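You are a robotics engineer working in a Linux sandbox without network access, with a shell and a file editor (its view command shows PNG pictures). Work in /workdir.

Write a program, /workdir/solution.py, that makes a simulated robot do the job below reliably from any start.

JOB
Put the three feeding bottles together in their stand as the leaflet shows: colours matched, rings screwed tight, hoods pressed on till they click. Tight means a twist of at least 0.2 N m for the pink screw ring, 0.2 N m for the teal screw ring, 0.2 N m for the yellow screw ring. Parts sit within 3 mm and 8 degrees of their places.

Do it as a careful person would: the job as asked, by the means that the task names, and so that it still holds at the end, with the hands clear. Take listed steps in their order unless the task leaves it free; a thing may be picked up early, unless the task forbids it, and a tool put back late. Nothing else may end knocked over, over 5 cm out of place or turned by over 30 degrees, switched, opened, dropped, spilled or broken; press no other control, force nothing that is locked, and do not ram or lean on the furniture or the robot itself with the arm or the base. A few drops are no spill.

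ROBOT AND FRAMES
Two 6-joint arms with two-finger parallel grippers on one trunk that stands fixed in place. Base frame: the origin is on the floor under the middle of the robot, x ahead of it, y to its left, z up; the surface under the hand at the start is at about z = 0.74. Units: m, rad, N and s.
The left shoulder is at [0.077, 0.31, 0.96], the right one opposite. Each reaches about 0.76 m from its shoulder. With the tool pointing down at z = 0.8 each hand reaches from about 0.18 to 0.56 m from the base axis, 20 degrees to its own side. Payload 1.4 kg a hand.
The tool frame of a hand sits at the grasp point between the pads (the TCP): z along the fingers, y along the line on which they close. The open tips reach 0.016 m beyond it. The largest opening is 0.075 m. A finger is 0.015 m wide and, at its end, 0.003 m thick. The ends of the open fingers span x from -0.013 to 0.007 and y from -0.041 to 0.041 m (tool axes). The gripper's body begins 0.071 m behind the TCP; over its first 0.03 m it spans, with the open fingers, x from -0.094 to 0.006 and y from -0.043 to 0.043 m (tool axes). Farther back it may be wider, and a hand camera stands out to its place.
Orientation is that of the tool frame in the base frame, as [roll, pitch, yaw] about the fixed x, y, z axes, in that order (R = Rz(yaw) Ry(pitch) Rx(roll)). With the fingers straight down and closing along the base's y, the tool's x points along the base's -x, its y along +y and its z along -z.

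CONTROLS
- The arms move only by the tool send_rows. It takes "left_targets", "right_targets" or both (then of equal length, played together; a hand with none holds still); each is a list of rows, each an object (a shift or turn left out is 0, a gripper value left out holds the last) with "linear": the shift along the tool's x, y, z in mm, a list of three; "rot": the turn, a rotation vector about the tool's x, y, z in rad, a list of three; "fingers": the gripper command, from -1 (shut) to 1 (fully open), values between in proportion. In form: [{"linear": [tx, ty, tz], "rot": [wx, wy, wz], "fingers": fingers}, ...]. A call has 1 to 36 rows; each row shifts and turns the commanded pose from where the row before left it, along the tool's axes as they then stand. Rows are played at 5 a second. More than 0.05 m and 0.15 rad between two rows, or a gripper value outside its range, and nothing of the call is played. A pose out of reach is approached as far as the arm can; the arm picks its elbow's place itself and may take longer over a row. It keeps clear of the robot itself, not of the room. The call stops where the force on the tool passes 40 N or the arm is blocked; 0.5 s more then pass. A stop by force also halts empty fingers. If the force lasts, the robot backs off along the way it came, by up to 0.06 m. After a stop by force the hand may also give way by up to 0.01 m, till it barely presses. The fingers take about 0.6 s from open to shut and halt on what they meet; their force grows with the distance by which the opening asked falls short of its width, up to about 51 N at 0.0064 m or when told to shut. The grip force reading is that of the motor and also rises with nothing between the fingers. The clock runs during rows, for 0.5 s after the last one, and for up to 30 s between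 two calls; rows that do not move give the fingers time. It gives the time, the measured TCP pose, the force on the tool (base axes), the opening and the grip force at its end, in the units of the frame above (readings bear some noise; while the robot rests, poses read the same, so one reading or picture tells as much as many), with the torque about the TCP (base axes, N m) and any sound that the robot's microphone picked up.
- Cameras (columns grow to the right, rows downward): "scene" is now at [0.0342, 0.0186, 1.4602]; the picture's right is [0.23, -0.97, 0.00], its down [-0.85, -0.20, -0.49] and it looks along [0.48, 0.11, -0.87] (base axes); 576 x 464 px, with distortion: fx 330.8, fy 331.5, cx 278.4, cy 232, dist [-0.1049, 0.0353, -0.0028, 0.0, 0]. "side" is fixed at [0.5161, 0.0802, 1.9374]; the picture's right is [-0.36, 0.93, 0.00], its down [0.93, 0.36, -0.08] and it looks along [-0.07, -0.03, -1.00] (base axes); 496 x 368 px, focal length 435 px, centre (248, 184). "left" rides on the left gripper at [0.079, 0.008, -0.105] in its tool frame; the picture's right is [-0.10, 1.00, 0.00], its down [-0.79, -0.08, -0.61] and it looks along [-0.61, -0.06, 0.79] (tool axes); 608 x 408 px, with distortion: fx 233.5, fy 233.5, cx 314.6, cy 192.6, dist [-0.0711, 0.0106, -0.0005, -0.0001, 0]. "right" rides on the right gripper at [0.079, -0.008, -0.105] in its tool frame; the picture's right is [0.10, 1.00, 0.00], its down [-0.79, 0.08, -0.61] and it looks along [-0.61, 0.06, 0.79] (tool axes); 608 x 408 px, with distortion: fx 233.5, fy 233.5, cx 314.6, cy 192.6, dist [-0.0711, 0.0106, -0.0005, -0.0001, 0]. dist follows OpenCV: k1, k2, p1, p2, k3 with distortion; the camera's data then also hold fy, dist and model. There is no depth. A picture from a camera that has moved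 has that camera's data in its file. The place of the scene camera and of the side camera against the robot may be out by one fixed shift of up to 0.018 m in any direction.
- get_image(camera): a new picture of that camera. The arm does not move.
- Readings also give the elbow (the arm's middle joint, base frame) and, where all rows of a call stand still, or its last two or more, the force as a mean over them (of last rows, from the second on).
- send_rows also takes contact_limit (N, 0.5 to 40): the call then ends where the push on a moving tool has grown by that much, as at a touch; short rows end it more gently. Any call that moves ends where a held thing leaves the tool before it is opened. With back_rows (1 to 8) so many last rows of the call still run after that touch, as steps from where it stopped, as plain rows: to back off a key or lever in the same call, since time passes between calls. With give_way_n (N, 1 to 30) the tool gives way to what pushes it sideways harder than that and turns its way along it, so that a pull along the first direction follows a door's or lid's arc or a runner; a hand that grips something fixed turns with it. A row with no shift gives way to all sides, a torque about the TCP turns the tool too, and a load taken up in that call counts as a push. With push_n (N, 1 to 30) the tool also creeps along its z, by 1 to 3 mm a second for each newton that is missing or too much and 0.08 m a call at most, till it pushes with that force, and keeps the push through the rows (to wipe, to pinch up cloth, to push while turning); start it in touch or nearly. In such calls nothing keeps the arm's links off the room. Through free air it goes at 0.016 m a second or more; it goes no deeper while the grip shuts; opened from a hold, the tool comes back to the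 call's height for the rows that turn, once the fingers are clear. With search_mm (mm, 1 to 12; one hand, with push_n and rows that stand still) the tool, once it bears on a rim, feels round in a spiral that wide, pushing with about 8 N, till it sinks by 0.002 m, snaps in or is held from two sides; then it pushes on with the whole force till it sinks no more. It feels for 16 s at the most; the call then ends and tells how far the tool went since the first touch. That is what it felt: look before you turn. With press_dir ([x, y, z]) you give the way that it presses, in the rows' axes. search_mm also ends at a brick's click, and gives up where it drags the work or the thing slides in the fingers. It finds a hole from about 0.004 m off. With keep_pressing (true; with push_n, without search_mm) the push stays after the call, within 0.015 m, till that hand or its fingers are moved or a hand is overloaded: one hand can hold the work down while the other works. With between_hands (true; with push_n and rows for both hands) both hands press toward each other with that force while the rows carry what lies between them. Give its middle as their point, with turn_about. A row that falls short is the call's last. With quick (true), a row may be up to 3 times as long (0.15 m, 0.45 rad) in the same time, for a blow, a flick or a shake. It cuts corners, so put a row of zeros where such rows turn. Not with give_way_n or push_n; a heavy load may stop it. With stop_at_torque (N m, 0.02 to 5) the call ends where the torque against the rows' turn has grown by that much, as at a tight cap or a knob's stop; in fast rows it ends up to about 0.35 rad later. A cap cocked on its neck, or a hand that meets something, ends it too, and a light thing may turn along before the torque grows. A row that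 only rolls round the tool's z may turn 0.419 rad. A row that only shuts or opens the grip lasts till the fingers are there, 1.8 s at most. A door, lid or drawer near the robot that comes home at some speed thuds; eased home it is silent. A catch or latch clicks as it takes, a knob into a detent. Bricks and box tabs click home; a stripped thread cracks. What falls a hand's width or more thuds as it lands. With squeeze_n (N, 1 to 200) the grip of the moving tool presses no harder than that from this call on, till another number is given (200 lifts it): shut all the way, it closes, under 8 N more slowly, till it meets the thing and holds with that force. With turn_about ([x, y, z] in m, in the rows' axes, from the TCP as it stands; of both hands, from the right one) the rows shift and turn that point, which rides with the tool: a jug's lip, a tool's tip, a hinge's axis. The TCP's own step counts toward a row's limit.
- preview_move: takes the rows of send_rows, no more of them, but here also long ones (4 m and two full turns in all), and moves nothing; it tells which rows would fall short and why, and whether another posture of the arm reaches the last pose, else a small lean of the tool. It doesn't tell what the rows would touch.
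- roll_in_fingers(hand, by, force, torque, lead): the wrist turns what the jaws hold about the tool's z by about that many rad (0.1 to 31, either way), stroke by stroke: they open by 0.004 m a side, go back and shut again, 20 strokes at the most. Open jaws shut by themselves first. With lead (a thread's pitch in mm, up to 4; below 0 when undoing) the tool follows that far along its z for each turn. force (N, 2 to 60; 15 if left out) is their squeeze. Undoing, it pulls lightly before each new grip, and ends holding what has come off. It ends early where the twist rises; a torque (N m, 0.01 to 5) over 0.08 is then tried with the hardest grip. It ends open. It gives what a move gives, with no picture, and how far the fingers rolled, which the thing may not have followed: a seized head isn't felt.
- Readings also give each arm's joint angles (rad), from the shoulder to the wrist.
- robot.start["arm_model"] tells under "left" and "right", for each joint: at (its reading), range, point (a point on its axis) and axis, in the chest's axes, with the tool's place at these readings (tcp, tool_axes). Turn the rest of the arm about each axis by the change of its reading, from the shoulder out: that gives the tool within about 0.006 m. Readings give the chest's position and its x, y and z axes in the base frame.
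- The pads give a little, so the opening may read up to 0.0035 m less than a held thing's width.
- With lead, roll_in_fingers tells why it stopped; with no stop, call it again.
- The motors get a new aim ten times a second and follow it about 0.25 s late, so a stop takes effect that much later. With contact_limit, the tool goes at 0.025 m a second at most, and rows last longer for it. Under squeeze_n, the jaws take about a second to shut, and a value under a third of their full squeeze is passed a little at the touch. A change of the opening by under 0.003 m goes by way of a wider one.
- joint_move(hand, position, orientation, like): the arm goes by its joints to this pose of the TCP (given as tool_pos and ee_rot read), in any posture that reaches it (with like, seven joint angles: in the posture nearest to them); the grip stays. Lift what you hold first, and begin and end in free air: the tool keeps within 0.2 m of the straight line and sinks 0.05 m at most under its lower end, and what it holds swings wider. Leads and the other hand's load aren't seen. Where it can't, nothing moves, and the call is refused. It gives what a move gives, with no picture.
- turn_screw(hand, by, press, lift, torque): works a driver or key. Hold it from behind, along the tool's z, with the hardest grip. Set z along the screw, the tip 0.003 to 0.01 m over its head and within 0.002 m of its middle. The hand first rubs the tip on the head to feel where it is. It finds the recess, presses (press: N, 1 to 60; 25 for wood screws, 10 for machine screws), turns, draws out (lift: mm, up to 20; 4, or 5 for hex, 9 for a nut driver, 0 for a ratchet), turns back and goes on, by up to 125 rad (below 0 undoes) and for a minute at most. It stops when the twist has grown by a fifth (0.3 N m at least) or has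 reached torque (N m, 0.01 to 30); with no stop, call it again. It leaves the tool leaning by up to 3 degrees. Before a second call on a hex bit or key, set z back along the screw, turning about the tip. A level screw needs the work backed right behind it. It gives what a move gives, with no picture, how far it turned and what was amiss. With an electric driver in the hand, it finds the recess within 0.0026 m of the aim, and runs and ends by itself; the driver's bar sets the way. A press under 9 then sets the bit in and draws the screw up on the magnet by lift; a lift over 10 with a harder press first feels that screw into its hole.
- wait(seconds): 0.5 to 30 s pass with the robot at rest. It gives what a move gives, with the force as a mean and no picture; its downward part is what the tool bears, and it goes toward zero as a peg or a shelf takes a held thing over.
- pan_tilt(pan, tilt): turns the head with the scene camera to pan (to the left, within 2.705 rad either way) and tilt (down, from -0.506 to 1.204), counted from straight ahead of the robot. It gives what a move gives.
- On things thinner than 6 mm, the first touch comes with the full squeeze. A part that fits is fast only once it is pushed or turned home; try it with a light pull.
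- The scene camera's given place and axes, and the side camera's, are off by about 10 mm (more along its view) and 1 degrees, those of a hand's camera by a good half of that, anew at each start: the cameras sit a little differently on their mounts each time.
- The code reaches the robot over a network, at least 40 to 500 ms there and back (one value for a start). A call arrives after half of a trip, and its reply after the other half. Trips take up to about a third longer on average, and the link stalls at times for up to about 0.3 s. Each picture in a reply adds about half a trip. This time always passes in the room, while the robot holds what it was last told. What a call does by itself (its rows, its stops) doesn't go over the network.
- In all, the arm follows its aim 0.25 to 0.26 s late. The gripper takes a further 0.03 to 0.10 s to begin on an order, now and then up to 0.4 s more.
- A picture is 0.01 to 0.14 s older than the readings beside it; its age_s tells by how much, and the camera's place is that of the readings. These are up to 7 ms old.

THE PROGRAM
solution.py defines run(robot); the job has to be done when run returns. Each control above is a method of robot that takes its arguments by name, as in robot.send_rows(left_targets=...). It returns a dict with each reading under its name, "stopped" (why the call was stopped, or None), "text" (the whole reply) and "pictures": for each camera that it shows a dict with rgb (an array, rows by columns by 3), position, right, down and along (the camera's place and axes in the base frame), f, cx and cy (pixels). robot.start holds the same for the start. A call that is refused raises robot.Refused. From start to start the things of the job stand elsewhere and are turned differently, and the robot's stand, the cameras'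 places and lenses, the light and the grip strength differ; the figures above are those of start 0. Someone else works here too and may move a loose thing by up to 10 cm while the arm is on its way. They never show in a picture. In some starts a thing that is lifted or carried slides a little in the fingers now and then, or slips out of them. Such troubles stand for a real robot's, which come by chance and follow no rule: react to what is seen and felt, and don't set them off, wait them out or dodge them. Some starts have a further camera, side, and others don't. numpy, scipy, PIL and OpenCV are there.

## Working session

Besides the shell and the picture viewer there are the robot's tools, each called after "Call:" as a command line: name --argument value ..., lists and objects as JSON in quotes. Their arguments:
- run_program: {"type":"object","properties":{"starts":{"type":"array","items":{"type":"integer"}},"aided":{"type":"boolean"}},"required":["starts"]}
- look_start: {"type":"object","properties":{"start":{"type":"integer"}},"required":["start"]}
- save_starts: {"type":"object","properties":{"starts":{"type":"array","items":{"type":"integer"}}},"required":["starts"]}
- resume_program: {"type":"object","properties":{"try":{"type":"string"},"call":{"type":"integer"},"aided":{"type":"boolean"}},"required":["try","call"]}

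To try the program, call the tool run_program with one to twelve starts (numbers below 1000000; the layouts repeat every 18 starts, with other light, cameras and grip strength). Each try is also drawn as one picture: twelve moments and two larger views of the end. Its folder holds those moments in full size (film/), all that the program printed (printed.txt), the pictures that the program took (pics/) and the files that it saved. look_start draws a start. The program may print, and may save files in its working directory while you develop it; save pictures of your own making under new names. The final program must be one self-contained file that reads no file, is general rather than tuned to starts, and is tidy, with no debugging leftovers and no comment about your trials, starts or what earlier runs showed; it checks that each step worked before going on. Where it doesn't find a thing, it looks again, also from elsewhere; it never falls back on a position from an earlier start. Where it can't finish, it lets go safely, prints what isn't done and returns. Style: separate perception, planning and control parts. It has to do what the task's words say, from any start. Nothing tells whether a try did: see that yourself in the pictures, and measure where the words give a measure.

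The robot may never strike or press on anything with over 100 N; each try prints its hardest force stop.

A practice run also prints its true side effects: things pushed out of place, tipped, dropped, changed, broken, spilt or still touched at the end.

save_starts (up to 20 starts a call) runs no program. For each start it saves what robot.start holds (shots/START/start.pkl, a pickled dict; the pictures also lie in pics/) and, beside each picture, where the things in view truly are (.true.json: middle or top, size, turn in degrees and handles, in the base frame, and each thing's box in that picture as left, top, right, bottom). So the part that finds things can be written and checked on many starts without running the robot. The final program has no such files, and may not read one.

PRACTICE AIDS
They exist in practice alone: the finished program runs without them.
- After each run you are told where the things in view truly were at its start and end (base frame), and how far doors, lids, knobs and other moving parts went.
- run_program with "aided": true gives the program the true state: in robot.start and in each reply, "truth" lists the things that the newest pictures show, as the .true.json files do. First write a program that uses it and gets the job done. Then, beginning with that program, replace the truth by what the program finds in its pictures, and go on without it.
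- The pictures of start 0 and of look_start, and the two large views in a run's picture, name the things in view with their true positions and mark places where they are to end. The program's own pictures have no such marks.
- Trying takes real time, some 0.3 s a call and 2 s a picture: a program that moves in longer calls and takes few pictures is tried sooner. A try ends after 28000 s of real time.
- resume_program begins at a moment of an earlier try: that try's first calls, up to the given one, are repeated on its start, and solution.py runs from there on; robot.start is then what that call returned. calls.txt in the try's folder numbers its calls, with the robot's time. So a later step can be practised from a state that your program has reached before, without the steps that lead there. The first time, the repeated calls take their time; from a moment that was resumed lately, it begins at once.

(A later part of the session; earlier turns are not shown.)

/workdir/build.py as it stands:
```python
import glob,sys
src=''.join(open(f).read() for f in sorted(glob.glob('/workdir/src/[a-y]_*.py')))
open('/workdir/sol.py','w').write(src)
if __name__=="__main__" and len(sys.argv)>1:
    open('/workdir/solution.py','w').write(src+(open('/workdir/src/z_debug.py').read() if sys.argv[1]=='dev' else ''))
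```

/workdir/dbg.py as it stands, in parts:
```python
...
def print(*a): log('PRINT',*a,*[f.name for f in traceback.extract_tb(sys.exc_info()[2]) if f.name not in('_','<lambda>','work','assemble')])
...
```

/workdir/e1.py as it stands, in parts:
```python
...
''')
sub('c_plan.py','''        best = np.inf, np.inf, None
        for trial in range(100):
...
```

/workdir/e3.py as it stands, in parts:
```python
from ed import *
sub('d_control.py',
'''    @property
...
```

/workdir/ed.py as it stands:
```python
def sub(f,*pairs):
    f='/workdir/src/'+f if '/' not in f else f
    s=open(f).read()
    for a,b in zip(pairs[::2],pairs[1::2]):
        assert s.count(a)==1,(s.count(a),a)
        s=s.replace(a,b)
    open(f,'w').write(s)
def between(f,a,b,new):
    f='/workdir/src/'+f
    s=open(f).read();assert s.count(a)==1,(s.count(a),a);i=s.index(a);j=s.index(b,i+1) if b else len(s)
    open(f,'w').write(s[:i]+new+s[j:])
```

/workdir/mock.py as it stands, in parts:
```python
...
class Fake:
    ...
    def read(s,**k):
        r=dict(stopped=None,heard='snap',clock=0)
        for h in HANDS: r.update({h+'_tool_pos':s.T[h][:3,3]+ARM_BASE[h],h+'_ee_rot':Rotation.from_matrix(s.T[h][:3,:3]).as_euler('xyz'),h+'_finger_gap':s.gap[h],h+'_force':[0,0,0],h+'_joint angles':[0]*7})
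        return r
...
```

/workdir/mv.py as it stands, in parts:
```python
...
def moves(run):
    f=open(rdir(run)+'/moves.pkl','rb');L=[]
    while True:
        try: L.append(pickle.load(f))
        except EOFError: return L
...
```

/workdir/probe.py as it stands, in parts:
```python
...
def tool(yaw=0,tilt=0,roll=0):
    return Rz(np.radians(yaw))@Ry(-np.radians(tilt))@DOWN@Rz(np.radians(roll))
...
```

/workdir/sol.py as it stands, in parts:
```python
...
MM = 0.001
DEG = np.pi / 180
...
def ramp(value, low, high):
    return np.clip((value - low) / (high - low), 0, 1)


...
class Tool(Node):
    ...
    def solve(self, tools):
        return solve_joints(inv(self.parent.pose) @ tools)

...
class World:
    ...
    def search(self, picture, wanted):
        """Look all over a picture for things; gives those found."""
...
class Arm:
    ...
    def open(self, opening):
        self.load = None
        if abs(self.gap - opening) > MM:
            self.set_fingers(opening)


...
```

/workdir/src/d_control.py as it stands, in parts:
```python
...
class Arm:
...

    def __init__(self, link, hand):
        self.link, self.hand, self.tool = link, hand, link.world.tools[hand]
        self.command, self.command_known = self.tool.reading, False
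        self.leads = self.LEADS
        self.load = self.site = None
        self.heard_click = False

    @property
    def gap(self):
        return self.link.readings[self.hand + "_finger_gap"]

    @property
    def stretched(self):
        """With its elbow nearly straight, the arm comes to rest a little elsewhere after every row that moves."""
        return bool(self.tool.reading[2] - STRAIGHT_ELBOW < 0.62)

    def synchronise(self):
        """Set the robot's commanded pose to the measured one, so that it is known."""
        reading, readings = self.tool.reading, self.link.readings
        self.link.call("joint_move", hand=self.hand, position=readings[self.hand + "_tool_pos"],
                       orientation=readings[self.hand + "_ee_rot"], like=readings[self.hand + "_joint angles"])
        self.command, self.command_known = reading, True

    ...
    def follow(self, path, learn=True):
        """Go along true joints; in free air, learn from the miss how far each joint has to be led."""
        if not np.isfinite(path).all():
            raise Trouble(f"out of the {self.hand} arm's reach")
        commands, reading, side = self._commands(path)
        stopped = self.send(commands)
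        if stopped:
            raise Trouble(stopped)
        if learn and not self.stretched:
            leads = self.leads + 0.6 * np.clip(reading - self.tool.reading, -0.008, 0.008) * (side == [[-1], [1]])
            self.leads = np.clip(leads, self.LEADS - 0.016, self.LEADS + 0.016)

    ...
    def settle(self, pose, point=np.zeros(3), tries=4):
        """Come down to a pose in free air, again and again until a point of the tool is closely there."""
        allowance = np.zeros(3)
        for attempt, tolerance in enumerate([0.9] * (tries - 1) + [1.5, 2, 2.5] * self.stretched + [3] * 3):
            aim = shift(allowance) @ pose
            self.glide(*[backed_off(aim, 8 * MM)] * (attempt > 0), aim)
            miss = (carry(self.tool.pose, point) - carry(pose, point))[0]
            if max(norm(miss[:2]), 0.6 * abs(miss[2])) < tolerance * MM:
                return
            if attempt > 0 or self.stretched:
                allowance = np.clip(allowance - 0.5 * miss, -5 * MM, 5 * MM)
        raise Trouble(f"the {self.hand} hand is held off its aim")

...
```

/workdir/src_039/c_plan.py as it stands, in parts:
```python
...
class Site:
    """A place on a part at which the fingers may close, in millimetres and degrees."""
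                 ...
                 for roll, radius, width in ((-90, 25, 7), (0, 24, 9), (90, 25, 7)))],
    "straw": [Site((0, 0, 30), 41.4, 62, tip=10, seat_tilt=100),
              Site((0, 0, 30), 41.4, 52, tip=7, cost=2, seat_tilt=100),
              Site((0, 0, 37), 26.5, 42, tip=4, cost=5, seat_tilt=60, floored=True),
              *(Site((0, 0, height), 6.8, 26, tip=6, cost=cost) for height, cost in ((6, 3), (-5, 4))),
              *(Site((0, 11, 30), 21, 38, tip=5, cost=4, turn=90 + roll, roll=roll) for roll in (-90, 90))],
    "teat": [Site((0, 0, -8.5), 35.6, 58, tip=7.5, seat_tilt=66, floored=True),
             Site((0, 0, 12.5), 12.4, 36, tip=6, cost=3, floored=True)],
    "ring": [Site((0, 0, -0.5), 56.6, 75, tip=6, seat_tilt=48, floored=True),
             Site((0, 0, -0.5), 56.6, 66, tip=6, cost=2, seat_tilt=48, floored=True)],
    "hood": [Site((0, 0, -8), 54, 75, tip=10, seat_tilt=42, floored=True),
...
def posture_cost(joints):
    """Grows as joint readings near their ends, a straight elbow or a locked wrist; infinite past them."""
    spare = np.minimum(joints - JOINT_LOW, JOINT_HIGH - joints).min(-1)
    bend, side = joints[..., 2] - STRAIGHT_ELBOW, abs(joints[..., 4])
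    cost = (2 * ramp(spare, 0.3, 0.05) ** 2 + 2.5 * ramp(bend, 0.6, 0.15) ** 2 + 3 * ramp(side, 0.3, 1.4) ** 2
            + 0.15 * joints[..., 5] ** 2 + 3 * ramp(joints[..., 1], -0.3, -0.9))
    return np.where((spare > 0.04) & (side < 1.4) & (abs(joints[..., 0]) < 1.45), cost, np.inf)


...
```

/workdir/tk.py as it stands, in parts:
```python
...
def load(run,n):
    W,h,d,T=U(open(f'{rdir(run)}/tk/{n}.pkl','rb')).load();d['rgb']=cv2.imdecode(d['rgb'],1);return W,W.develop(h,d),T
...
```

Call:
run_program --starts '[62,69]' --aided true

```text
start 62: the program ran to its end; ended at 267 s after 113 calls; force stops 0; side effects: none; picture: runs/045_start62/film.png
truly, at the start (base frame, m): white bottle stand middle [0.549, 0.138, 0.754], turned -89.0 degrees; pink feeding bottle middle [0.53, 0.39, 0.806], turned -90.0 degrees; pink handle collar middle [0.643, 0.568, 0.769], turned -141.0 degrees; vent straw middle [0.721, -0.315, 0.753], turned 29.0 degrees; teat middle [0.405, 0.018, 0.76], turned 17.0 degrees; teal feeding bottle middle [0.436, 0.451, 0.806], turned 128.0 degrees; teal handle collar middle [0.789, 0.441, 0.767], turned 157.0 degrees; vent straw middle [0.681, -0.21, 0.756], turned 73.0 degrees; teat middle [0.338, -0.199, 0.76], turned -174.0 degrees; yellow feeding bottle middle [0.448, 0.27, 0.802], turned 164.0 degrees; yellow handle collar middle [0.53, 0.507, 0.775], turned -90.0 degrees; vent straw middle [0.602, -0.256, 0.757], turned -63.0 degrees; teat middle [0.492, -0.311, 0.764], turned -90.0 degrees; pink screw ring middle [0.412, -0.311, 0.754], turned -90.0 degrees; pink teat hood middle [0.409, -0.405, 0.766], turned -121.0 degrees; teal screw ring middle [0.404, 0.13, 0.75], turned 173.0 degrees
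truly, at the end (base frame, m): white bottle stand middle [0.549, 0.138, 0.754], turned -89.0 degrees; pink feeding bottle middle [0.53, 0.39, 0.806], turned -90.0 degrees; pink handle collar middle [0.643, 0.568, 0.769], turned -141.0 degrees; vent straw middle [0.721, -0.315, 0.753], turned 29.0 degrees; teat middle [0.405, 0.018, 0.76], turned 17.0 degrees; teal feeding bottle middle [0.436, 0.451, 0.806], turned 128.0 degrees; teal handle collar middle [0.789, 0.441, 0.767], turned 157.0 degrees; vent straw middle [0.681, -0.208, 0.755], turned 70.0 degrees; teat middle [0.338, -0.199, 0.76], turned -174.0 degrees; yellow feeding bottle middle [0.448, 0.27, 0.802], turned 164.0 degrees; yellow handle collar middle [0.53, 0.507, 0.775], turned -90.0 degrees; vent straw middle [0.61, -0.256, 0.757], turned -62.0 degrees; teat middle [0.5, -0.313, 0.764], turned -89.0 degrees; pink screw ring middle [0.42, -0.314, 0.754], turned -89.0 degrees; pink teat hood middle [0.409, -0.405, 0.766], turned -121.0 degrees; teal screw ring middle [0.404, 0.13, 0.75], turned 173.0 degrees

start 69: the program ran to its end; ended at 188 s after 100 calls; force stops 0; side effects: none; picture: runs/045_start69/film.png
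truly, at the start (base frame, m): white bottle stand middle [0.455, 0.175, 0.754], turned -90.0 degrees; pink feeding bottle middle [0.43, 0.44, 0.806], turned -90.0 degrees; pink handle collar middle [0.574, 0.624, 0.767], turned -50.0 degrees; vent straw middle [0.477, -0.323, 0.753], turned 66.0 degrees; teat middle [0.748, -0.087, 0.76], turned 116.0 degrees; teal feeding bottle middle [0.331, 0.304, 0.802], turned -161.0 degrees; teal handle collar middle [0.413, 0.627, 0.769], turned -105.0 degrees; vent straw middle [0.288, 0.004, 0.753], turned -76.0 degrees; teat middle [0.412, -0.173, 0.764], turned -90.0 degrees; yellow feeding bottle middle [0.338, 0.44, 0.806], turned -90.0 degrees; yellow handle collar middle [0.555, 0.34, 0.767], turned 91.0 degrees; vent straw middle [0.755, -0.111, 0.753], turned -110.0 degrees; teat middle [0.241, -0.266, 0.76], turned -122.0 degrees; pink screw ring middle [0.291, -0.375, 0.75], turned -5.0 degrees; pink teat hood middle [0.491, -0.173, 0.77], turned -90.0 degrees; teal screw ring middle [0.302, 0.178, 0.75], turned 10.0 degrees
truly, at the end (base frame, m): white bottle stand middle [0.455, 0.175, 0.754], turned -90.0 degrees; pink feeding bottle middle [0.43, 0.44, 0.806], turned -90.0 degrees; pink handle collar middle [0.574, 0.624, 0.767], turned -50.0 degrees; vent straw middle [0.477, -0.323, 0.753], turned 66.0 degrees; teat middle [0.748, -0.087, 0.76], turned 116.0 degrees; teal feeding bottle middle [0.331, 0.304, 0.802], turned -161.0 degrees; teal handle collar middle [0.413, 0.627, 0.769], turned -105.0 degrees; vent straw middle [0.288, 0.004, 0.753], turned -76.0 degrees; teat middle [0.412, -0.173, 0.764], turned -90.0 degrees; yellow feeding bottle middle [0.338, 0.44, 0.806], turned -90.0 degrees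; yellow handle collar middle [0.555, 0.34, 0.767], turned 91.0 degrees; vent straw middle [0.755, -0.111, 0.753], turned -110.0 degrees; teat middle [0.241, -0.266, 0.76], turned -122.0 degrees; pink screw ring middle [0.291, -0.375, 0.75], turned -5.0 degrees; pink teat hood middle [0.491, -0.173, 0.77], turned -90.0 degrees; teal screw ring middle [0.302, 0.178, 0.75], turned 10.0 degrees
```

```bash
cd /workdir && for s in 62 69; do cat runs/045_start$s/log.txt | cut -d' ' -f4- | sed 's/ F .*//' | tr '\n' ' ' | sed 's/elbow/\nelbow/g' | tr -s ' '; done
```

```text
ENV {'OPENBLAS_NUM_THREADS': '1', 'OMP_NUM_THREADS': '1'} 2 
elbow -38.0 settle 2 [-0.5 0. -1.3] settle 2 [ 0.1 -0.6 0.2] fingers [ 0.4 -0.7 0.9] 
elbow -39.6 MOVED pink screw ring [ 412 -311 754] t0 [ 415 -313 754] t0 _run settle glide MOVED vent straw [ 602 -256 757] t76 [ 606 -257 757] t76 _run settle glide MOVED teat [ 492 -311 764] t0 [ 496 -313 764] t0 _run settle glide settle 4 [ 3.2 1. 22. ] the right hand is held off its aim 
elbow -41.2 settle 7 [-1.1 3.6 -3.8] the right hand is held off its aim 
elbow -42.8 settle 4 [-0.6 -0.9 -4. ] MOVED vent straw [ 606 -257 757] t76 [ 610 -257 757] t76 _run settle glide MOVED teat [ 496 -313 764] t0 [ 500 -313 764] t0 _run settle glide MOVED pink screw ring [ 415 -313 754] t0 [ 420 -314 754] t0 _run settle glide settle 8 [-1. 3.5 8. ] the right hand is held off its aim 
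elbow -44.4 settle 7 [ 0.4 3.3 -8.8] the right hand is held off its aim 
elbow -46.0 settle 7 [ -0.6 -7.2 -12.3] the right hand is held off its aim 
elbow -47.6 settle 7 [ 0.2 0.6 -8.3] the right hand is held off its aim 
elbow -49.2 settle 7 [ -0.4 8.1 -11.8] the right hand is held off its aim 
elbow -50.8 settle 7 [ -1.2 -5.8 -12.4] the right hand is held off its aim 
elbow -52.4 settle 7 [ 1.3 -3.4 -2.7] the right hand is held off its aim 
elbow -54.0 settle 7 [ 0.2 5.7 -9.6] the right hand is held off its aim 
elbow -55.6 settle 4 [ 0.7 1.8 -3.1] settle 8 [ -0.5 3.3 -11.5] the right hand is held off its aim 
elbow -57.2 settle 7 [ 1.4 1.5 -6.3] the right hand is held off its aim CRASH Traceback (most recent call last): "<string>", line 149, in run "<string>", line 7, in _run "solution.py", line 1401, in densify return resample(joints, way, np.linspace(0, way[-1], 2 + int(way[-1] / step))) ~~~^^^^^^^^^^^^^^^^ float NaN to integer END ENV {'OPENBLAS_NUM_THREADS': '1', 'OMP_NUM_THREADS': '1'} 2 
elbow -38.0 settle 2 [ 0.5 0.9 -1.4] settle 4 [-2. 0.6 -3.8] fingers [-2. 0.6 -3.4] 
elbow -39.6 settle 2 [1.8 0.4 3.6] settle 1 [-0.5 0.6 -0.3] fingers [-0.6 0.6 -0.2] 
elbow -41.2 settle 1 [ 0.3 -0.3 1.4] settle 1 [-0.2 -0.5 -0.4] fingers [ 0.1 0.4 -0.5] 
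elbow -42.8 settle 4 [-0.8 0.7 -3.4] settle 1 [ 0.2 -0.6 1.5] fingers [ 0.4 -1. -0.2] 
elbow -44.4 settle 3 [ 0.8 -0.3 1.2] settle 5 [-0.8 0.4 -2.9] fingers [-0.8 0.9 -3.1] 
elbow -46.0 settle 2 [-0. 1. -0.4] settle 3 [0.2 0.5 0.3] fingers [-0.9 0.7 -3. ] 
elbow -47.6 settle 4 [ 0.6 -0.7 -0. ] settle 1 [-0. 0.5 1.3] fingers [-0.3 0.2 -0.8] 
elbow -49.2 settle 3 [0.9 0.6 0. ] settle 3 [ 0. -0.2 -0.5] fingers [-0.3 -0.2 -0.9] 
elbow -50.8 settle 2 [ 0.7 1.2 -0.5] settle 4 [ 0. -1.6 -0.5] fingers [-1. -1.1 -3.8] 
elbow -52.4 settle 3 [ 0.2 -0.7 1.5] settle 4 [-0.1 -0.4 3. ] fingers [-0.3 -0.4 1.9] 
elbow -54.0 settle 4 [0.1 0.1 0.8] settle 2 [ 0.3 -0.2 -1.2] fingers [ 0.3 -0.1 -1.2] 
elbow -55.6 settle 2 [ 0.1 -0.2 -2. ] settle 3 [-0.2 0.6 0.1] fingers [-0.2 0.6 0.1] 
elbow -57.2 settle 3 [ 0.3 -0.5 1. ] settle 4 [ 0.1 -0.7 -0.2] fingers [ 0.1 -0.4 -0.3] CRASH Traceback (most recent call last): "<string>", line 149, in run "<string>", line 7, in _run "solution.py", line 1401, in densify return resample(joints, way, np.linspace(0, way[-1], 2 + int(way[-1] / step))) ~~~^^^^^^^^^^^^^^^^ float NaN to integer END 
```

```bash
cd /workdir && python3 - <<'EOF'
import pickle,numpy as np
np.set_printoptions(suppress=True,linewidth=220,precision=0)
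f=open('runs/045_start62/moves.pkl','rb')
for i in range(34):
    n,h,st,r0,c0,L,C,r1,F=pickle.load(f)
    print(n,st[-2],(L*1000).ravel(),'cmd-read',(C[-1]-r1)*1000,'elb %.0f'%np.degrees(r1[2]),F)
EOF
```

```text
2 travel [ -4.  -9. -15.  -5.  -8. -12.   4.  14.   2.   9.   8.   3.] cmd-read [ -4. -11.  11. -16.   1.  -6.] elb 5 [-0.  1. -0.]
3 travel [ -4.  -9. -15.  -5.  -8. -12.   4.  14.   2.   9.   8.   3.] cmd-read [ -2.  16. -11.   7.   1.  -7.] elb -39 [-4.  1. -0.]
4 glide [ -4.  -9. -15.  -5.  -8. -12.   4.  14.   2.   9.   8.   3.] cmd-read [  5.  14.  13. -14.  -5.  10.] elb -39 [ 0.  0. -0.]
5 glide [ -4.  -9. -15. -10.  -6. -12.   5.  14.   7.   9.   8.   7.] cmd-read [  5.  14.   3.  -8. -10.   6.] elb -38 [-1.  0.  0.]
6 glide [ -4.  -9. -15.  -9.  -8. -12.   5.  14.   5.   9.   8.   7.] cmd-read [  7.  14.   7. -16.  -7.   9.] elb -38 [-0.  0.  1.]
7 glide [ -4.  -9. -15. -13.  -8. -12.   6.  14.   6.   9.   8.   8.] cmd-read [  7.  14.   9. -17.  -9.   7.] elb -38 [-1. -1.  0.]
8 _run [ -4.  -9. -15. -16.  -9. -12.   7.  14.   8.   9.   8.   8.] cmd-read [ 2.  2. -2. -3. -2. -1.] elb -38 [-1.  0. -0.]
9 travel [ -4.  -9. -15. -16.  -9. -12.   7.  14.   8.   9.   8.   8.] cmd-read [ 5. 19. -9.  6. -7.  7.] elb -40 [-4. -0.  1.]
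10 glide [ -4.  -9. -15. -16.  -9. -12.   7.  14.   8.   9.   8.   8.] cmd-read [-10.  43.   8. -11.  11.  -9.] elb -39 [-1.  0.  6.]
11 glide [ -7.  -9. -15. -13.  -9. -10.   7.  19.   8.   9.  10.   8.] cmd-read [-12.  44.   9. -14.  12.  -1.] elb -40 [-5.  1.  5.]
12 glide [-10.  -9. -15. -13.  -9. -10.   7.  24.   8.   9.  11.   8.] cmd-read [-16.  49.  16.  -8.  16.  -7.] elb -39 [-3.  1.  7.]
13 glide [-14.  -9. -15. -10.  -9. -10.   7.  28.   8.   9.  14.   8.] cmd-read [-15.  55.  12.   6.   2.  -8.] elb -37 [-5.  1.  7.]
14 travel [-14.  -9. -15.  -5.  -9. -10.   7.  30.   8.   9.   9.   8.] cmd-read [-2. 11. -1. -0. -2.  3.] elb -44 [-4. -0.  0.]
15 glide [-14.  -9. -15.  -5.  -9. -10.   7.  30.   8.   9.   9.   8.] cmd-read [ 4.  5. 13. -8. -6.  7.] elb -42 [ 2. -0.  1.]
16 glide [-14.  -9. -15.  -5.  -9. -10.   7.  30.   8.   9.   9.   8.] cmd-read [-1. 16. 12. -2. -3. -2.] elb -42 [-1. -0.  0.]
17 glide [-14.  -9. -15.  -5.  -9. -10.   7.  30.   8.   9.   9.   8.] cmd-read [ 6. 17.  9. -6. -9.  5.] elb -43 [-0. -0.  1.]
18 glide [-14.  -9. -15.  -5.  -9. -10.   7.  30.   8.   9.   9.   8.] cmd-read [ 3. 18. 19. -4. -2. -4.] elb -44 [2. 0. 1.]
19 glide [-14.  -9. -15.  -5.  -9. -10.   7.  30.   8.   9.   9.   8.] cmd-read [ 4. 16.  6.  3. -2.  3.] elb -42 [-3. -0.  1.]
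20 glide [-14.  -9. -15.  -5.  -9. -10.   7.  30.   8.   9.   9.   8.] cmd-read [  2.  14.  20. -14.  -2.  -3.] elb -43 [ 0. -0.  0.]
21 glide [-14.  -9. -15.  -5.  -9. -10.   7.  30.   8.   9.   9.   8.] cmd-read [  5.  17.  15. -14.  -8.   4.] elb -43 [-0. -0.  0.]
22 travel [-14.  -9. -15.  -5.  -9. -10.   7.  30.   8.   9.   9.   8.] cmd-read [ -5.  16. -10.   5.   5.   0.] elb -45 [-3.  0. -0.]
23 glide [-14.  -9. -15.  -5.  -9. -10.   7.  30.   8.   9.   9.   8.] cmd-read [  7.  17.  13. -12.  -2.   4.] elb -44 [ 1. -1.  1.]
24 glide [-14.  -9. -15.  -5.  -9. -10.   7.  30.   8.   9.   9.   8.] cmd-read [ 6. 11. 10. -2.  2. -4.] elb -44 [-1. -1.  1.]
25 glide [-14.  -9. -15.  -5.  -9. -10.   7.  30.   8.   9.   9.   8.] cmd-read [  3.  14.   8.  -5. -10.   5.] elb -45 [0. 0. 0.]
26 glide [-14.  -9. -15.  -5.  -9. -10.   7.  30.   8.   9.   9.   8.] cmd-read [  4.  21.   7. -11.  -7.  -2.] elb -45 [1. 0. 0.]
27 glide [-14.  -9. -15.  -5.  -9. -10.   7.  30.   8.   9.   9.   8.] cmd-read [  9.  36.  20. -15.  -7.   5.] elb -43 [ 1. -0.  4.]
28 glide [-14.  -9. -15.  -5.  -9. -10.   7.  30.   8.   9.   9.   8.] cmd-read [ 12.  41.  17.  -4. -10.  -0.] elb -43 [-0. -1.  8.]
29 glide [-14.  -9. -15.  -5.  -9. -10.   7.  30.   8.   9.   9.   8.] cmd-read [13. 44. 19. -7. -5. 13.] elb -42 [-1. -2.  5.]
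30 glide [-14.  -9. -15.  -5.  -9. -10.   7.  30.   8.   9.   9.   8.] cmd-read [14. 41. 22. -0.  2. 14.] elb -42 [ 0. -1.  8.]
31 glide [-14.  -9. -15.  -5.  -9. -10.   7.  30.   8.   9.   9.   8.] cmd-read [ 16.  34.  33. -10.  -3.  14.] elb -42 [-2. -1.  5.]
32 glide [-14.  -9. -15.  -5.  -9. -10.   7.  30.   8.   9.   9.   8.] cmd-read [ 15.  33.  37. -12.   0.  15.] elb -42 [ 0. -2.  5.]
33 glide [-14.  -9. -15.  -5.  -9. -10.   7.  30.   8.   9.   9.   8.] cmd-read [14. 43. 18. -5. -1. 14.] elb -40 [-0. -2.  6.]
34 glide [-14.  -9. -15.  -5.  -9. -10.  11.  30.  13.   9.   9.  12.] cmd-read [12. 45. 22. -9.  3. 14.] elb -40 [-5. -2.  6.]
35 travel [-14.  -9. -15.  -7.  -9. -10.  12.  30.  18.   9.   9.  13.] cmd-read [ -6.  15. -11.   7.   0.  -4.] elb -47 [-5. -0.  1.]
```

```bash
cd /workdir && cat > t50.py <<'EOF'
import pickle,numpy as np,glob
np.set_printoptions(suppress=True,linewidth=220,precision=0)
for d in sorted(glob.glob('runs/03[679]_start*/moves.pkl')):
    f=open(d,'rb');A=[];LL=[]
    try:
        while 1:
            n,h,st,r0,c0,L,C,r1,F=pickle.load(f)
            if 'settle' in st and r1[2]>-.7 and h=='right': A.append(C[-1]-r1);LL.append(L.ravel())
    except Exception: pass
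    if len(A)>30:
        A=np.array(A)*1000;print(d[5:16],len(A),np.percentile(A,3,0),np.percentile(A,97,0),'sh50/90',np.percentile(A[:,1],[50,90]),np.median(LL,0)*1000)
EOF
python3 t50.py
```

```text
036_start38 41 [ -8. -18. -10. -18.  -9.  -8.] [ 5. 17. 20.  3. 12.  7.] sh50/90 [11. 16.] [-6. -9. -7. -8. -7. -6.  4. 12.  7.  8. 10.  3.]
036_start43 67 [ -5. -20. -18. -23.  -8. -11.] [ 6. 23. 18.  9. 10.  8.] sh50/90 [13. 21.] [ -3. -17. -16.  -7.  -4.  -8.   4.  13.   9.   8.   8.   4.]
036_start44 37 [ -4.  -2. -10. -17. -12.  -3.] [ 7. 23. 15.  5.  9. 10.] sh50/90 [12. 20.] [-3. -9. -4. -4. -8. -7.  7. 13.  5.  6.  7.  6.]
036_start51 35 [ -5. -14. -18. -13.  -8.  -7.] [ 3. 18. 15.  4.  7.  5.] sh50/90 [11. 16.] [ -4.  -9. -19.  -4.  -5. -10.   3.  13.   4.  25.   4.   4.]
039_start54 33 [ -9.  -1. -12. -26.  -8. -10.] [ 6. 15. 37. -3. 10.  9.] sh50/90 [ 9. 13.] [ -5.  -9. -11.  -8.  -6.  -5.   4.   8.  12.   9.   7.   4.]
039_start55 36 [ -3. -24.   3. -23.  -9.  -7.] [ 6. 17. 25.  1. 10.  6.] sh50/90 [ 8. 16.] [ -4.  -9. -15. -10.  -5. -12.   4.   9.  11.   9.   8.   3.]
039_start57 53 [ -6.  -4. -15. -16. -10.  -7.] [ 6. 16. 15.  4. 10. 10.] sh50/90 [10. 14.] [ -4. -13. -15.  -5.  -7.  -9.   7.  11.   6.   9.   9.   6.]
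039_start60 62 [ -7. -26.  -5. -19.  -9. -10.] [ 8. 16. 23.  6.  6. 10.] sh50/90 [11. 16.] [ -5. -20.  -5.  -7.  -7.  -8.   8.  11.   6.   9.   6.   3.]
039_start61 61 [ -6.  -6.  -8. -16.  -8.  -8.] [ 5. 20. 17. 10.  9.  7.] sh50/90 [11. 17.] [-4. -9. -7. -6. -3. -8.  3. 14.  6.  9.  8.  4.]
039_start63 84 [ -7. -18. -10. -19.  -7.  -8.] [ 5. 17. 26.  5.  8.  7.] sh50/90 [10. 16.] [ -4. -14. -11.  -6.  -5.  -6.   4.  11.   6.   9.   8.   3.]
039_start65 35 [-12.   7. -17. -18. -11.  -9.] [ 1. 23. 12.  1.  6.  5.] sh50/90 [16. 22.] [ -4. -14. -15.  -7.  -5.  -9.  -0.  17.   1.   9.   7.   2.]
039_start68 67 [ -8. -14. -13. -15.  -9. -11.] [ 3. 18. 17. 13. 10.  8.] sh50/90 [10. 15.] [ -4. -13.  -6.  -5.  -8. -10.   3.  10.   6.   9.   7.   5.]
039_start69 57 [ -4. -13. -19. -16.  -8.  -4.] [ 6. 24. 15.  8.  7.  8.] sh50/90 [15. 22.] [ -3. -11.  -7.  -4.  -4.  -5.   7.  15.   2.   8.   5.   5.]
```

```bash
cd /workdir && python3 - <<'EOF'
from ed import *
sub('d_control.py',
'''    def synchronise(self):''','''    @property
    def borne(self):
        """Whether the hand rests on something: the shoulder lags by more than friction explains."""
        return self.command[1] - self.tool.reading[1] > 0.028

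    def synchronise(self):''',
'if learn and not self.stretched:','if learn and not self.stretched and not self.borne:',
'''            if attempt > 0 or self.stretched:
                allowance = np.clip(allowance - 0.5 * miss, -5 * MM, 5 * MM)
''','''            if self.borne and attempt > 1:
                break
            if not self.borne and (attempt > 0 or self.stretched):
                allowance = np.clip(allowance - 0.5 * miss, -7 * MM, 7 * MM)
''')
EOF
cat t23.py par.sh; python3 build.py; time bash par.sh t23.py
```

```text
import build,sol as S,time,sys,pickle
from dv import *
from sol import *
Thing.tried_grasps=()
PARK={'left':np.array([.5,-.6,.1,.9,0,0]),'right':np.array([0,-.6,.1,.9,0,0])}
for s in map(int,sys.argv[1:]):
    W=pickle.load(open(f'v/W{s}.pkl','rb'));P=Planner(W);t0=time.time();out=[]
    for h in HANDS: W.tools[h].follow(PARK[h])
    B={p.colour:p for p in W.parts if p.kind=='bottle'}
    for i,p in enumerate(W.parts):
        c=COLOURS[i%3]
        if i%3==0: out.append('|'+p.kind[:2])
        if not p.known: continue
        par,loc=(W.stand,shift(np.r_[np.array(WELLS[c])*MM,BOTTLE_IN_WELL])) if p.kind=='bottle' else (B[c],shift(SEATS[p.kind]*Z))
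        r=''
        for k in range(4):
            R=Route(P,p,par.pose@loc);h=R.best_pick()
            if h.cost==np.inf: r+='INF';break
            T=p.pose@h.grasp;H=R.holds;m=np.array([x==h.site for x in H.sites]);G=H.poses[m].reshape(-1,4,4);d=np.linalg.norm(G-h.grasp,axis=(1,2));p.local=inv(G[d.argmin()]);r+='~'*int(d.min()/.2)
            try: p.local,done=R.best_goal(h.hand,h.site)
            except Trouble: r+='TR';break
            r+=('%.0f:'%h.cost if k==0 else '')+'%s%d%s'%(h.hand[0].upper(),180-tilt_of(T)/DEG,'(%d)'%SITES[p.kind].index(h.site) if h.site.cost>=2 else '')
            if done: break
        p.place(par,loc,1,1);out+=[r] if 'INF' in r or '(' in r or '~' in r or len(r)>5 else []
    print(s,'%.0fs'%(time.time()-t0),*out)
export OPENBLAS_NUM_THREADS=1; python3 build.py; (python3 $1 0 1 2 3 4 5 6 7 8 > v/1.txt 2>&1 & sleep 1; python3 $1 9 10 11 12 13 14 15 16 17 >v/2.txt 2>&1; wait); cat v/1.txt v/2.txt | cut -c1-400
0 9s |bo |co |st 7:R34L36 22:R39(2)R17 10:R7R17 |te |ri 5:L41(1) |ho 8:R54(1)L0 5:R36L6
1 5s |bo |co 22:L40(24)L30(8) |st 11:L17 |te 13:R53(1)L18 |ri |ho 6:R42L11
2 4s |bo |co 23:L41(42)L29(8) |st 11:L38(1) |te |ri 11:R30L6 |ho
3 5s |bo |co 10:L31(5) |st 16:L21(3)L30 |te |ri |ho 5:R29L0
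4 5s |bo |co 18:L37(25)L33(5) 12:L12(11) |st 17:R34(5)L24 |te |ri 4:L18(1) |ho
5 3s |bo |co |st |te 9:R0L6 |ri 4:L23(1) |ho
6 4s |bo |co |st 16:R14(6)L42 10:L8(1) |te |ri 5:R47(1) |ho
7 5s |bo |co 11:L23(11) 18:L59L42 |st 7:L23(1) 11:R31(1)L17 |te |ri 10:R5L30 4:L30(1) |ho 14:R54(1)L30 6:R24L30
8 8s |bo |co ~~~33:L55(10)L24 |st 8:R39L30 18:R45(2)L30 ~~22:R44(5)L7 |te |ri 11:R42L18 |ho 5:R12L18 INF
9 6s |bo |co 5:L60(7) |st 10:R33(2) ~~21:R54(6)R35 |te |ri 5:L42(1) |ho 5:R0L18 6:R24L24 ~~~25:R59(1)L36
10 6s |bo |co 3:L23(8) |st ~~13:R11 8:L5(1) 5:R12(1) |te |ri |ho 8:R54(1)L0
11 6s |bo |co 3:L42(5) |st 14:R12(4)L17 |te 9:R24L6 |ri 6:L47(1) 10:R0L6 |ho 6:R30L11
12 4s |bo |co 5:L35(5) 16:L27(30)L30(8) |st |te |ri 5:L36(1) |ho
13 10s |bo |co |st 12:R37(5)L30 15:R36(1)L30 18:L14(3)L30 |te 9:R11L11 |ri 11:L48(1) |ho 6:R36L11 ~16:R54(1)L18
14 4s |bo |co |st 10:R15(1) |te |ri 10:R12L6 |ho 6:R30L6
15 5s |bo |co 3:L42(5) |st ~20:R48(2) 4:R9(1) |te ~19:R60(1)L11 |ri 10:R6L6 |ho
16 5s |bo |co |st 20:R49(3)L30 16:R55(5)L13 |te 13:R54(1)R18 |ri 10:R11L18 |ho 6:R17L18
17 6s |bo |co 17:L42(30)L33(8) |st 11:L43(5)L35 13:R32(6)L48 |te 9:R12L6 |ri 10:R24L11 |ho 6:R35L11
real	0m52.802s
user	1m38.334s
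sys	0m1.422s
```

```bash
cd /workdir && python3 - <<'EOF'
from ed import *
between('c_plan.py','''    "straw": [Site((0, 0, 30), 41.4, 62''','''    "teat": [Site(''','''    "straw": [Site((0, 0, 30), 41.4, 62, tip=10, seat_tilt=100),
              Site((0, 0, 30), 41.4, 52, tip=7, cost=2, seat_tilt=100),
              Site((0, 0, 37), 26.5, 42, tip=4, cost=12, seat_tilt=60, floored=True),
              *(Site((0, 0, height), 6.8, 26, tip=6, cost=cost) for height, cost in ((6, 3), (-5, 4))),
              *(Site((0, 10, 30), 21, 38, tip=5, cost=10, turn=90 + roll, roll=roll) for roll in (-90, 90)),
              Site((0, 0, 30), 41.4, 50, tip=4, cost=5, seat_tilt=100),
              *(Site((0, -1.7 * side, 32.3), 32, opening, tip=7, cost=cost, roll=45 * side)
                for side in (-1, 1) for opening, cost in ((52, 4), (44, 6)))],
''')
sub('c_plan.py','''    cost = (2 * ramp(spare, 0.3, 0.05) ** 2 + 2.5 * ramp(bend, 0.6, 0.15) ** 2 + 3 * ramp(side, 0.3, 1.4) ** 2
            + 0.15''','''    cost = (2 * ramp(spare, 0.3, 0.05) ** 2 + 10 * ramp(bend, 0.65, 0.15) ** 3 + 3 * ramp(side, 0.3, 1.4) ** 2
            + 0.15''')
sub('/workdir/t23.py',"if h.site.cost>=2 else '')","if h.site.cost>=2 else '')+(lambda e:'e%d'%e if e>44 else '')(-W.tools[h.hand].solve(T)[2]/DEG)")
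EOF
time bash par.sh t23.py | sed 's/|bo.*|st/|st/'
```

```text
0 11s |st 7:R34L36 28:R42(8)e51L13 10:R7R17 |te |ri 5:L41(1) |ho 8:R54(1)L0 5:R36L6
1 6s |st 11:L17 |te 16:R53(1)e58L18 |ri |ho
2 4s |st 11:L38(1)e45 |te 3:R30e47 |ri 11:R30L6 |ho 1:L42e45
3 6s |st 17:L21(3)e51L30 |te |ri |ho 5:R29L0
4 7s |st 19:R41(9)L9 |te |ri 4:L18(1) |ho 6:R42e55
5 4s |st |te 9:R0L6 |ri 4:L23(1) 4:L29(1) |ho 8:L12e52 1:R41e46
6 5s |st 17:R31(8)L9 10:L8(1) 4:R7e50 |te |ri 5:R47(1) |ho
7 9s |st 7:L23(1) 11:R31(1)L17 |te 8:L42e59 |ri 10:R5L30 4:L30(1) |ho ~15:R54(1)e45L30 6:R24L36
8 14s |st 8:R39L30 ~21:R43R14 18:R51(8)L9 |te |ri 11:R42L18 |ho 5:R12L18 INF
9 9s |st 11:R49(8)L24 ~~28:R54(6)e51R35 |te |ri 5:L42(1) |ho 5:R0L18 6:R24L24 ~~~29:R60(1)e56L36
10 6s |st 19:R29(8)R13e46 8:L5(1) 5:R12(1) |te |ri 6:L41e45 |ho 8:R54(1)L0
11 7s |st 14:R12(4)L17 |te 9:R24L6 |ri 6:L47(1)e45 10:R0L6 |ho 6:R30L11
12 4s |st |te 4:L24e50 |ri 5:L36(1) |ho 9:R42e53
13 15s |st 11:R47(8)L30 16:R36(1)e44L30 19:L14(3)e55L30 |te 9:R11L11 |ri 11:R42L11 |ho 6:R36L11 ~~17:R54(1)e50L18
14 6s |st 10:R15(1) |te |ri 10:R12L6 |ho 6:R30L6 5:L11e51
15 9s |st 19:R54(10)e47L13 4:R9(1) |te ~~22:R60(1)e56L11 |ri 10:R6L6 |ho 2:L42e46
16 11s |st 20:R49(3)L30 ~22:L45(10)e49L30 |te 13:R54(1)e47R18 |ri 10:R11L18 |ho 6:R17L18
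17 9s |st 14:R39(8)L19 15:R28(7)e56 |te 9:R12L6 |ri 10:R24L11 |ho 6:R35L11
real	1m15.524s
user	2m18.708s
sys	0m1.131s
```

```bash
cd /workdir && cat t47.py; python3 t47.py 0 8 9 13 15 16; ls v/*.png | head -20
```

```text
import sys
from tk import *
COL=dict(pink=(180,130,255),teal=(160,160,0),yellow=(0,200,230),blue=(255,120,0),white=(255,255,255),grey=(110,110,110))
def top(W,tools=(),box=(.15,.95,-.5,.45),s=700,title=''):
    im=np.full((int((box[1]-box[0])*s),int((box[3]-box[2])*s),3),(120,150,180),np.uint8)
    px=lambda P:np.c_[(box[3]-P[:,1])*s,(box[1]-P[:,0])*s].astype(np.int32)
    L=[(carry(t.pose,p.points),p.colour or t.colour) for t in W.things if t.known for p in t.shape.pieces]
    for P,c in sorted(L,key=lambda x:x[0][:,2].max()):
        k=1 if c!='grey' else 1-(P[:,2].max()-.74)*10;cv2.fillConvexPoly(im,cv2.convexHull(px(P)),[int(v*k) for v in COL[c]])
    for h in HANDS:
        for r in(.55,.65,.75): cv2.circle(im,tuple(map(int,px(ARM_BASE[h][None])[0])),int(r*s),(0,0,200),1)
    for T,g in tools:
        for p in px(carry(T,HAND_CLOUD+g*HAND_OPENING)): cv2.circle(im,tuple(map(int,p)),1,(0,0,0),-1)
    cv2.putText(im,title,(5,25),0,.8,(0,0,0),2);return im
if __name__=='__main__':
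    ims=[top(pickle.load(open(f'v/W{s}.pkl','rb')),box=(.4,.9,-.5,.15),s=900,title=s) for s in sys.argv[1:]]
    cv2.imwrite('v/a.png',np.vstack([np.hstack(ims[i:i+3]) for i in range(0,len(ims),3)]))
v/a.png
v/b.png
v/g0.png
v/g1.png
v/h_00_7.png
v/h_01_3.png
v/h_02_3.png
v/h_03_3.png
v/h_04_8.png
v/h_07_3.png
v/h_08_17.png
v/h_08_4.png
v/h_08_7.png
v/h_08_8.png
v/h_09_17.png
v/h_09_8.png
v/h_10_6.png
v/h_12_3.png
v/h_12_4.png
v/h_13_16.png
```

View /workdir/v/a.png

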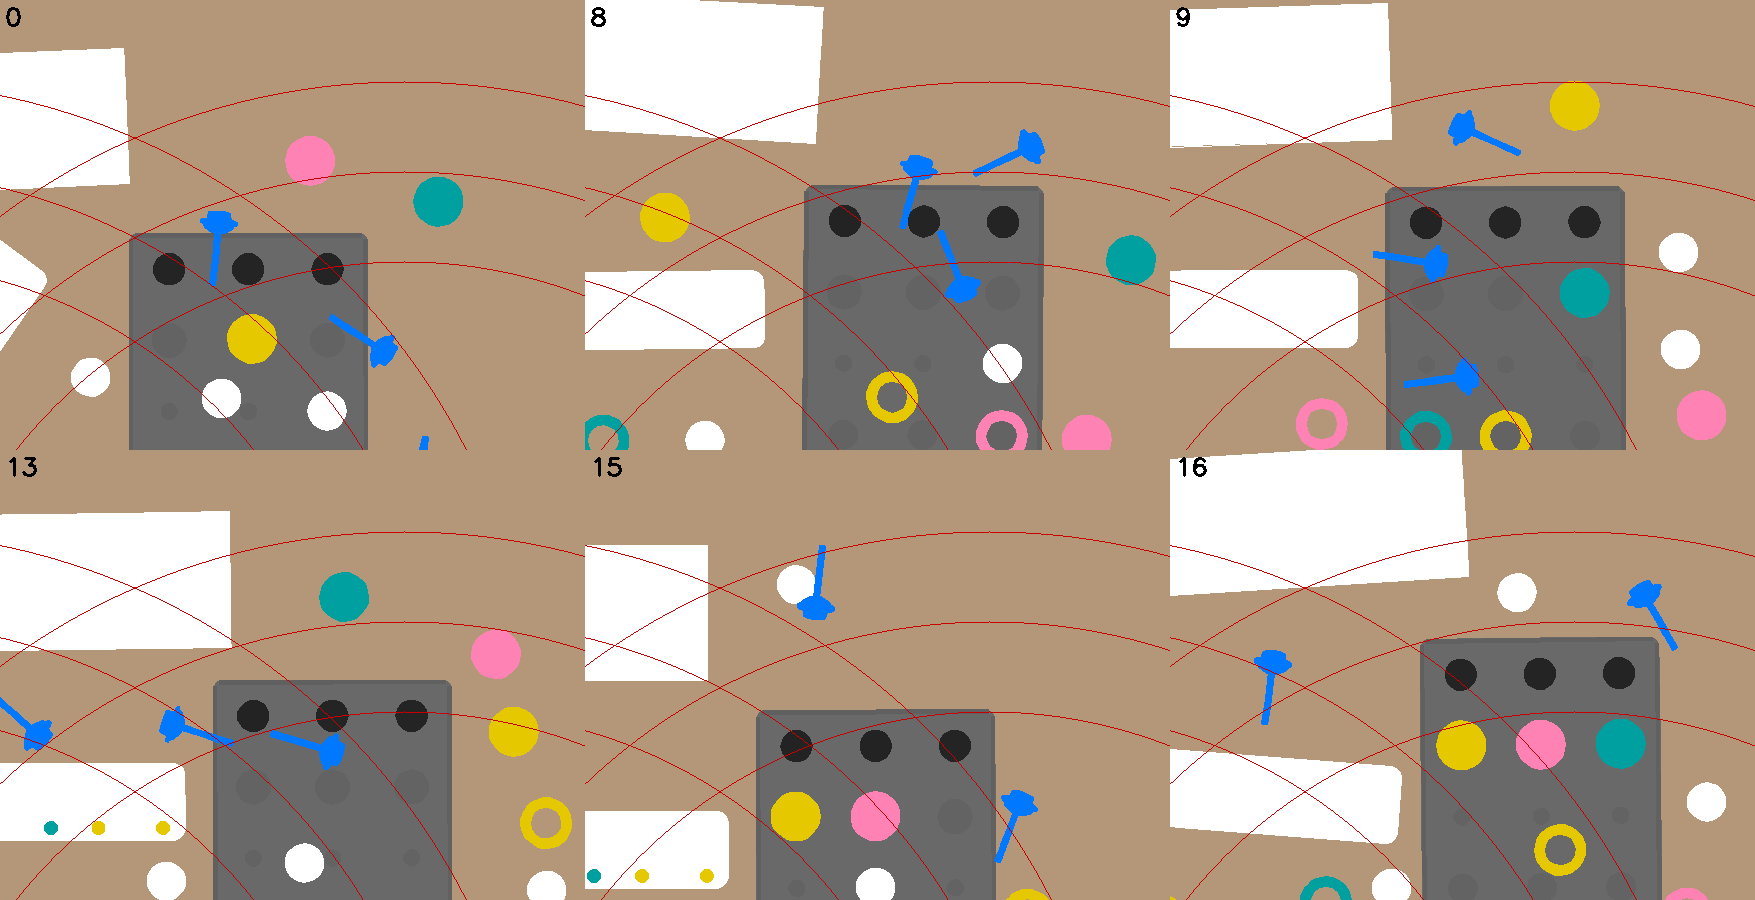

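```bash
cd /workdir && cat > t51.py <<'EOF'
import glob,re
n=0
for f in sorted(glob.glob('runs/03[5-9]_start*/log.txt')):
    L=open(f).read().split('\n')
    for i,l in enumerate(L):
        m=re.search(r'  pick (left|right) (\w+) (\w+)',l)
        if not m: continue
        n+=1;name=m[2]+'_'+m[3]
        lk=[x for x in L[max(0,i-4):i] if ' look ' in x][-1:]
        if lk and name in lk[0]:
            nxt=' '.join(L[i+1:i+8]);print(f[5:16],l.split()[0],re.findall(name+r'\([^)]*\)',lk[0]),'site',re.search(r'site (\d+)',l)[1],'FAIL' if 'PRINT' in nxt else 'ok')
print(n)
EOF
python3 t51.py
```

```text
035_start0/ 182 ['blue_straw(1.0 0.54 0.7 0)'] site 0 ok
035_start0/ 201 ['blue_straw(1.0 0.53 0.6 3)'] site 0 ok
035_start11 389 ['blue_straw(0.8 0.36 0.4 0)'] site 0 ok
035_start5/ 161 ['teal_collar(0.7 0.02 0.1 0)'] site 0 FAIL
036_start44 515 ['blue_straw(1.0 0.58 0.4 3)'] site 0 ok
036_start51 283 ['blue_straw(1.0 0.04 0.2 0)'] site 2 ok
036_start51 463 ['white_teat(0.7 0.00 0.0 0)'] site 1 FAIL
039_start55 226 ['blue_straw(0.6 0.47 0.7 0)'] site 0 ok
039_start55 279 ['white_teat(1.0 0.49 0.5 0)'] site 0 ok
039_start55 338 ['white_teat(1.0 0.25 0.5 4)'] site 1 FAIL
039_start59 197 ['blue_straw(1.0 0.49 0.8 2)'] site 0 ok
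039_start61 423 ['white_teat(1.0 0.16 0.2 0)', 'white_teat(0.9 0.63 1.0 0)'] site 0 ok
039_start62 270 ['blue_straw(1.0 0.46 0.5 1)'] site 2 ok
039_start62 333 ['blue_straw(1.0 0.42 0.6 9)'] site 5 FAIL
039_start62 377 ['blue_straw(0.6 0.43 0.9 7)'] site 2 FAIL
039_start62 402 ['blue_straw(0.7 0.45 0.6 12)'] site 2 ok
039_start63 439 ['white_teat(1.0 0.52 0.9 0)'] site 0 ok
039_start63 493 ['white_teat(0.9 0.64 0.9 0)'] site 0 ok
039_start64 241 ['blue_straw(1.0 0.49 0.5 1)'] site 0 ok
039_start68 183 ['blue_straw(0.9 0.50 0.5 0)'] site 0 ok
039_start68 266 ['blue_straw(0.6 0.88 0.4 0)'] site 0 ok
039_start68 652 ['teal_hood(1.0 0.00 0.1 0)'] site 0 FAIL
039_start69 309 ['blue_straw(1.0 0.11 0.2 8)'] site 2 FAIL
039_start69 319 ['blue_straw(1.0 0.16 0.3 8)'] site 2 FAIL
039_start69 534 ['yellow_ring(1.0 0.00 0.1 0)'] site 0 FAIL
497
```

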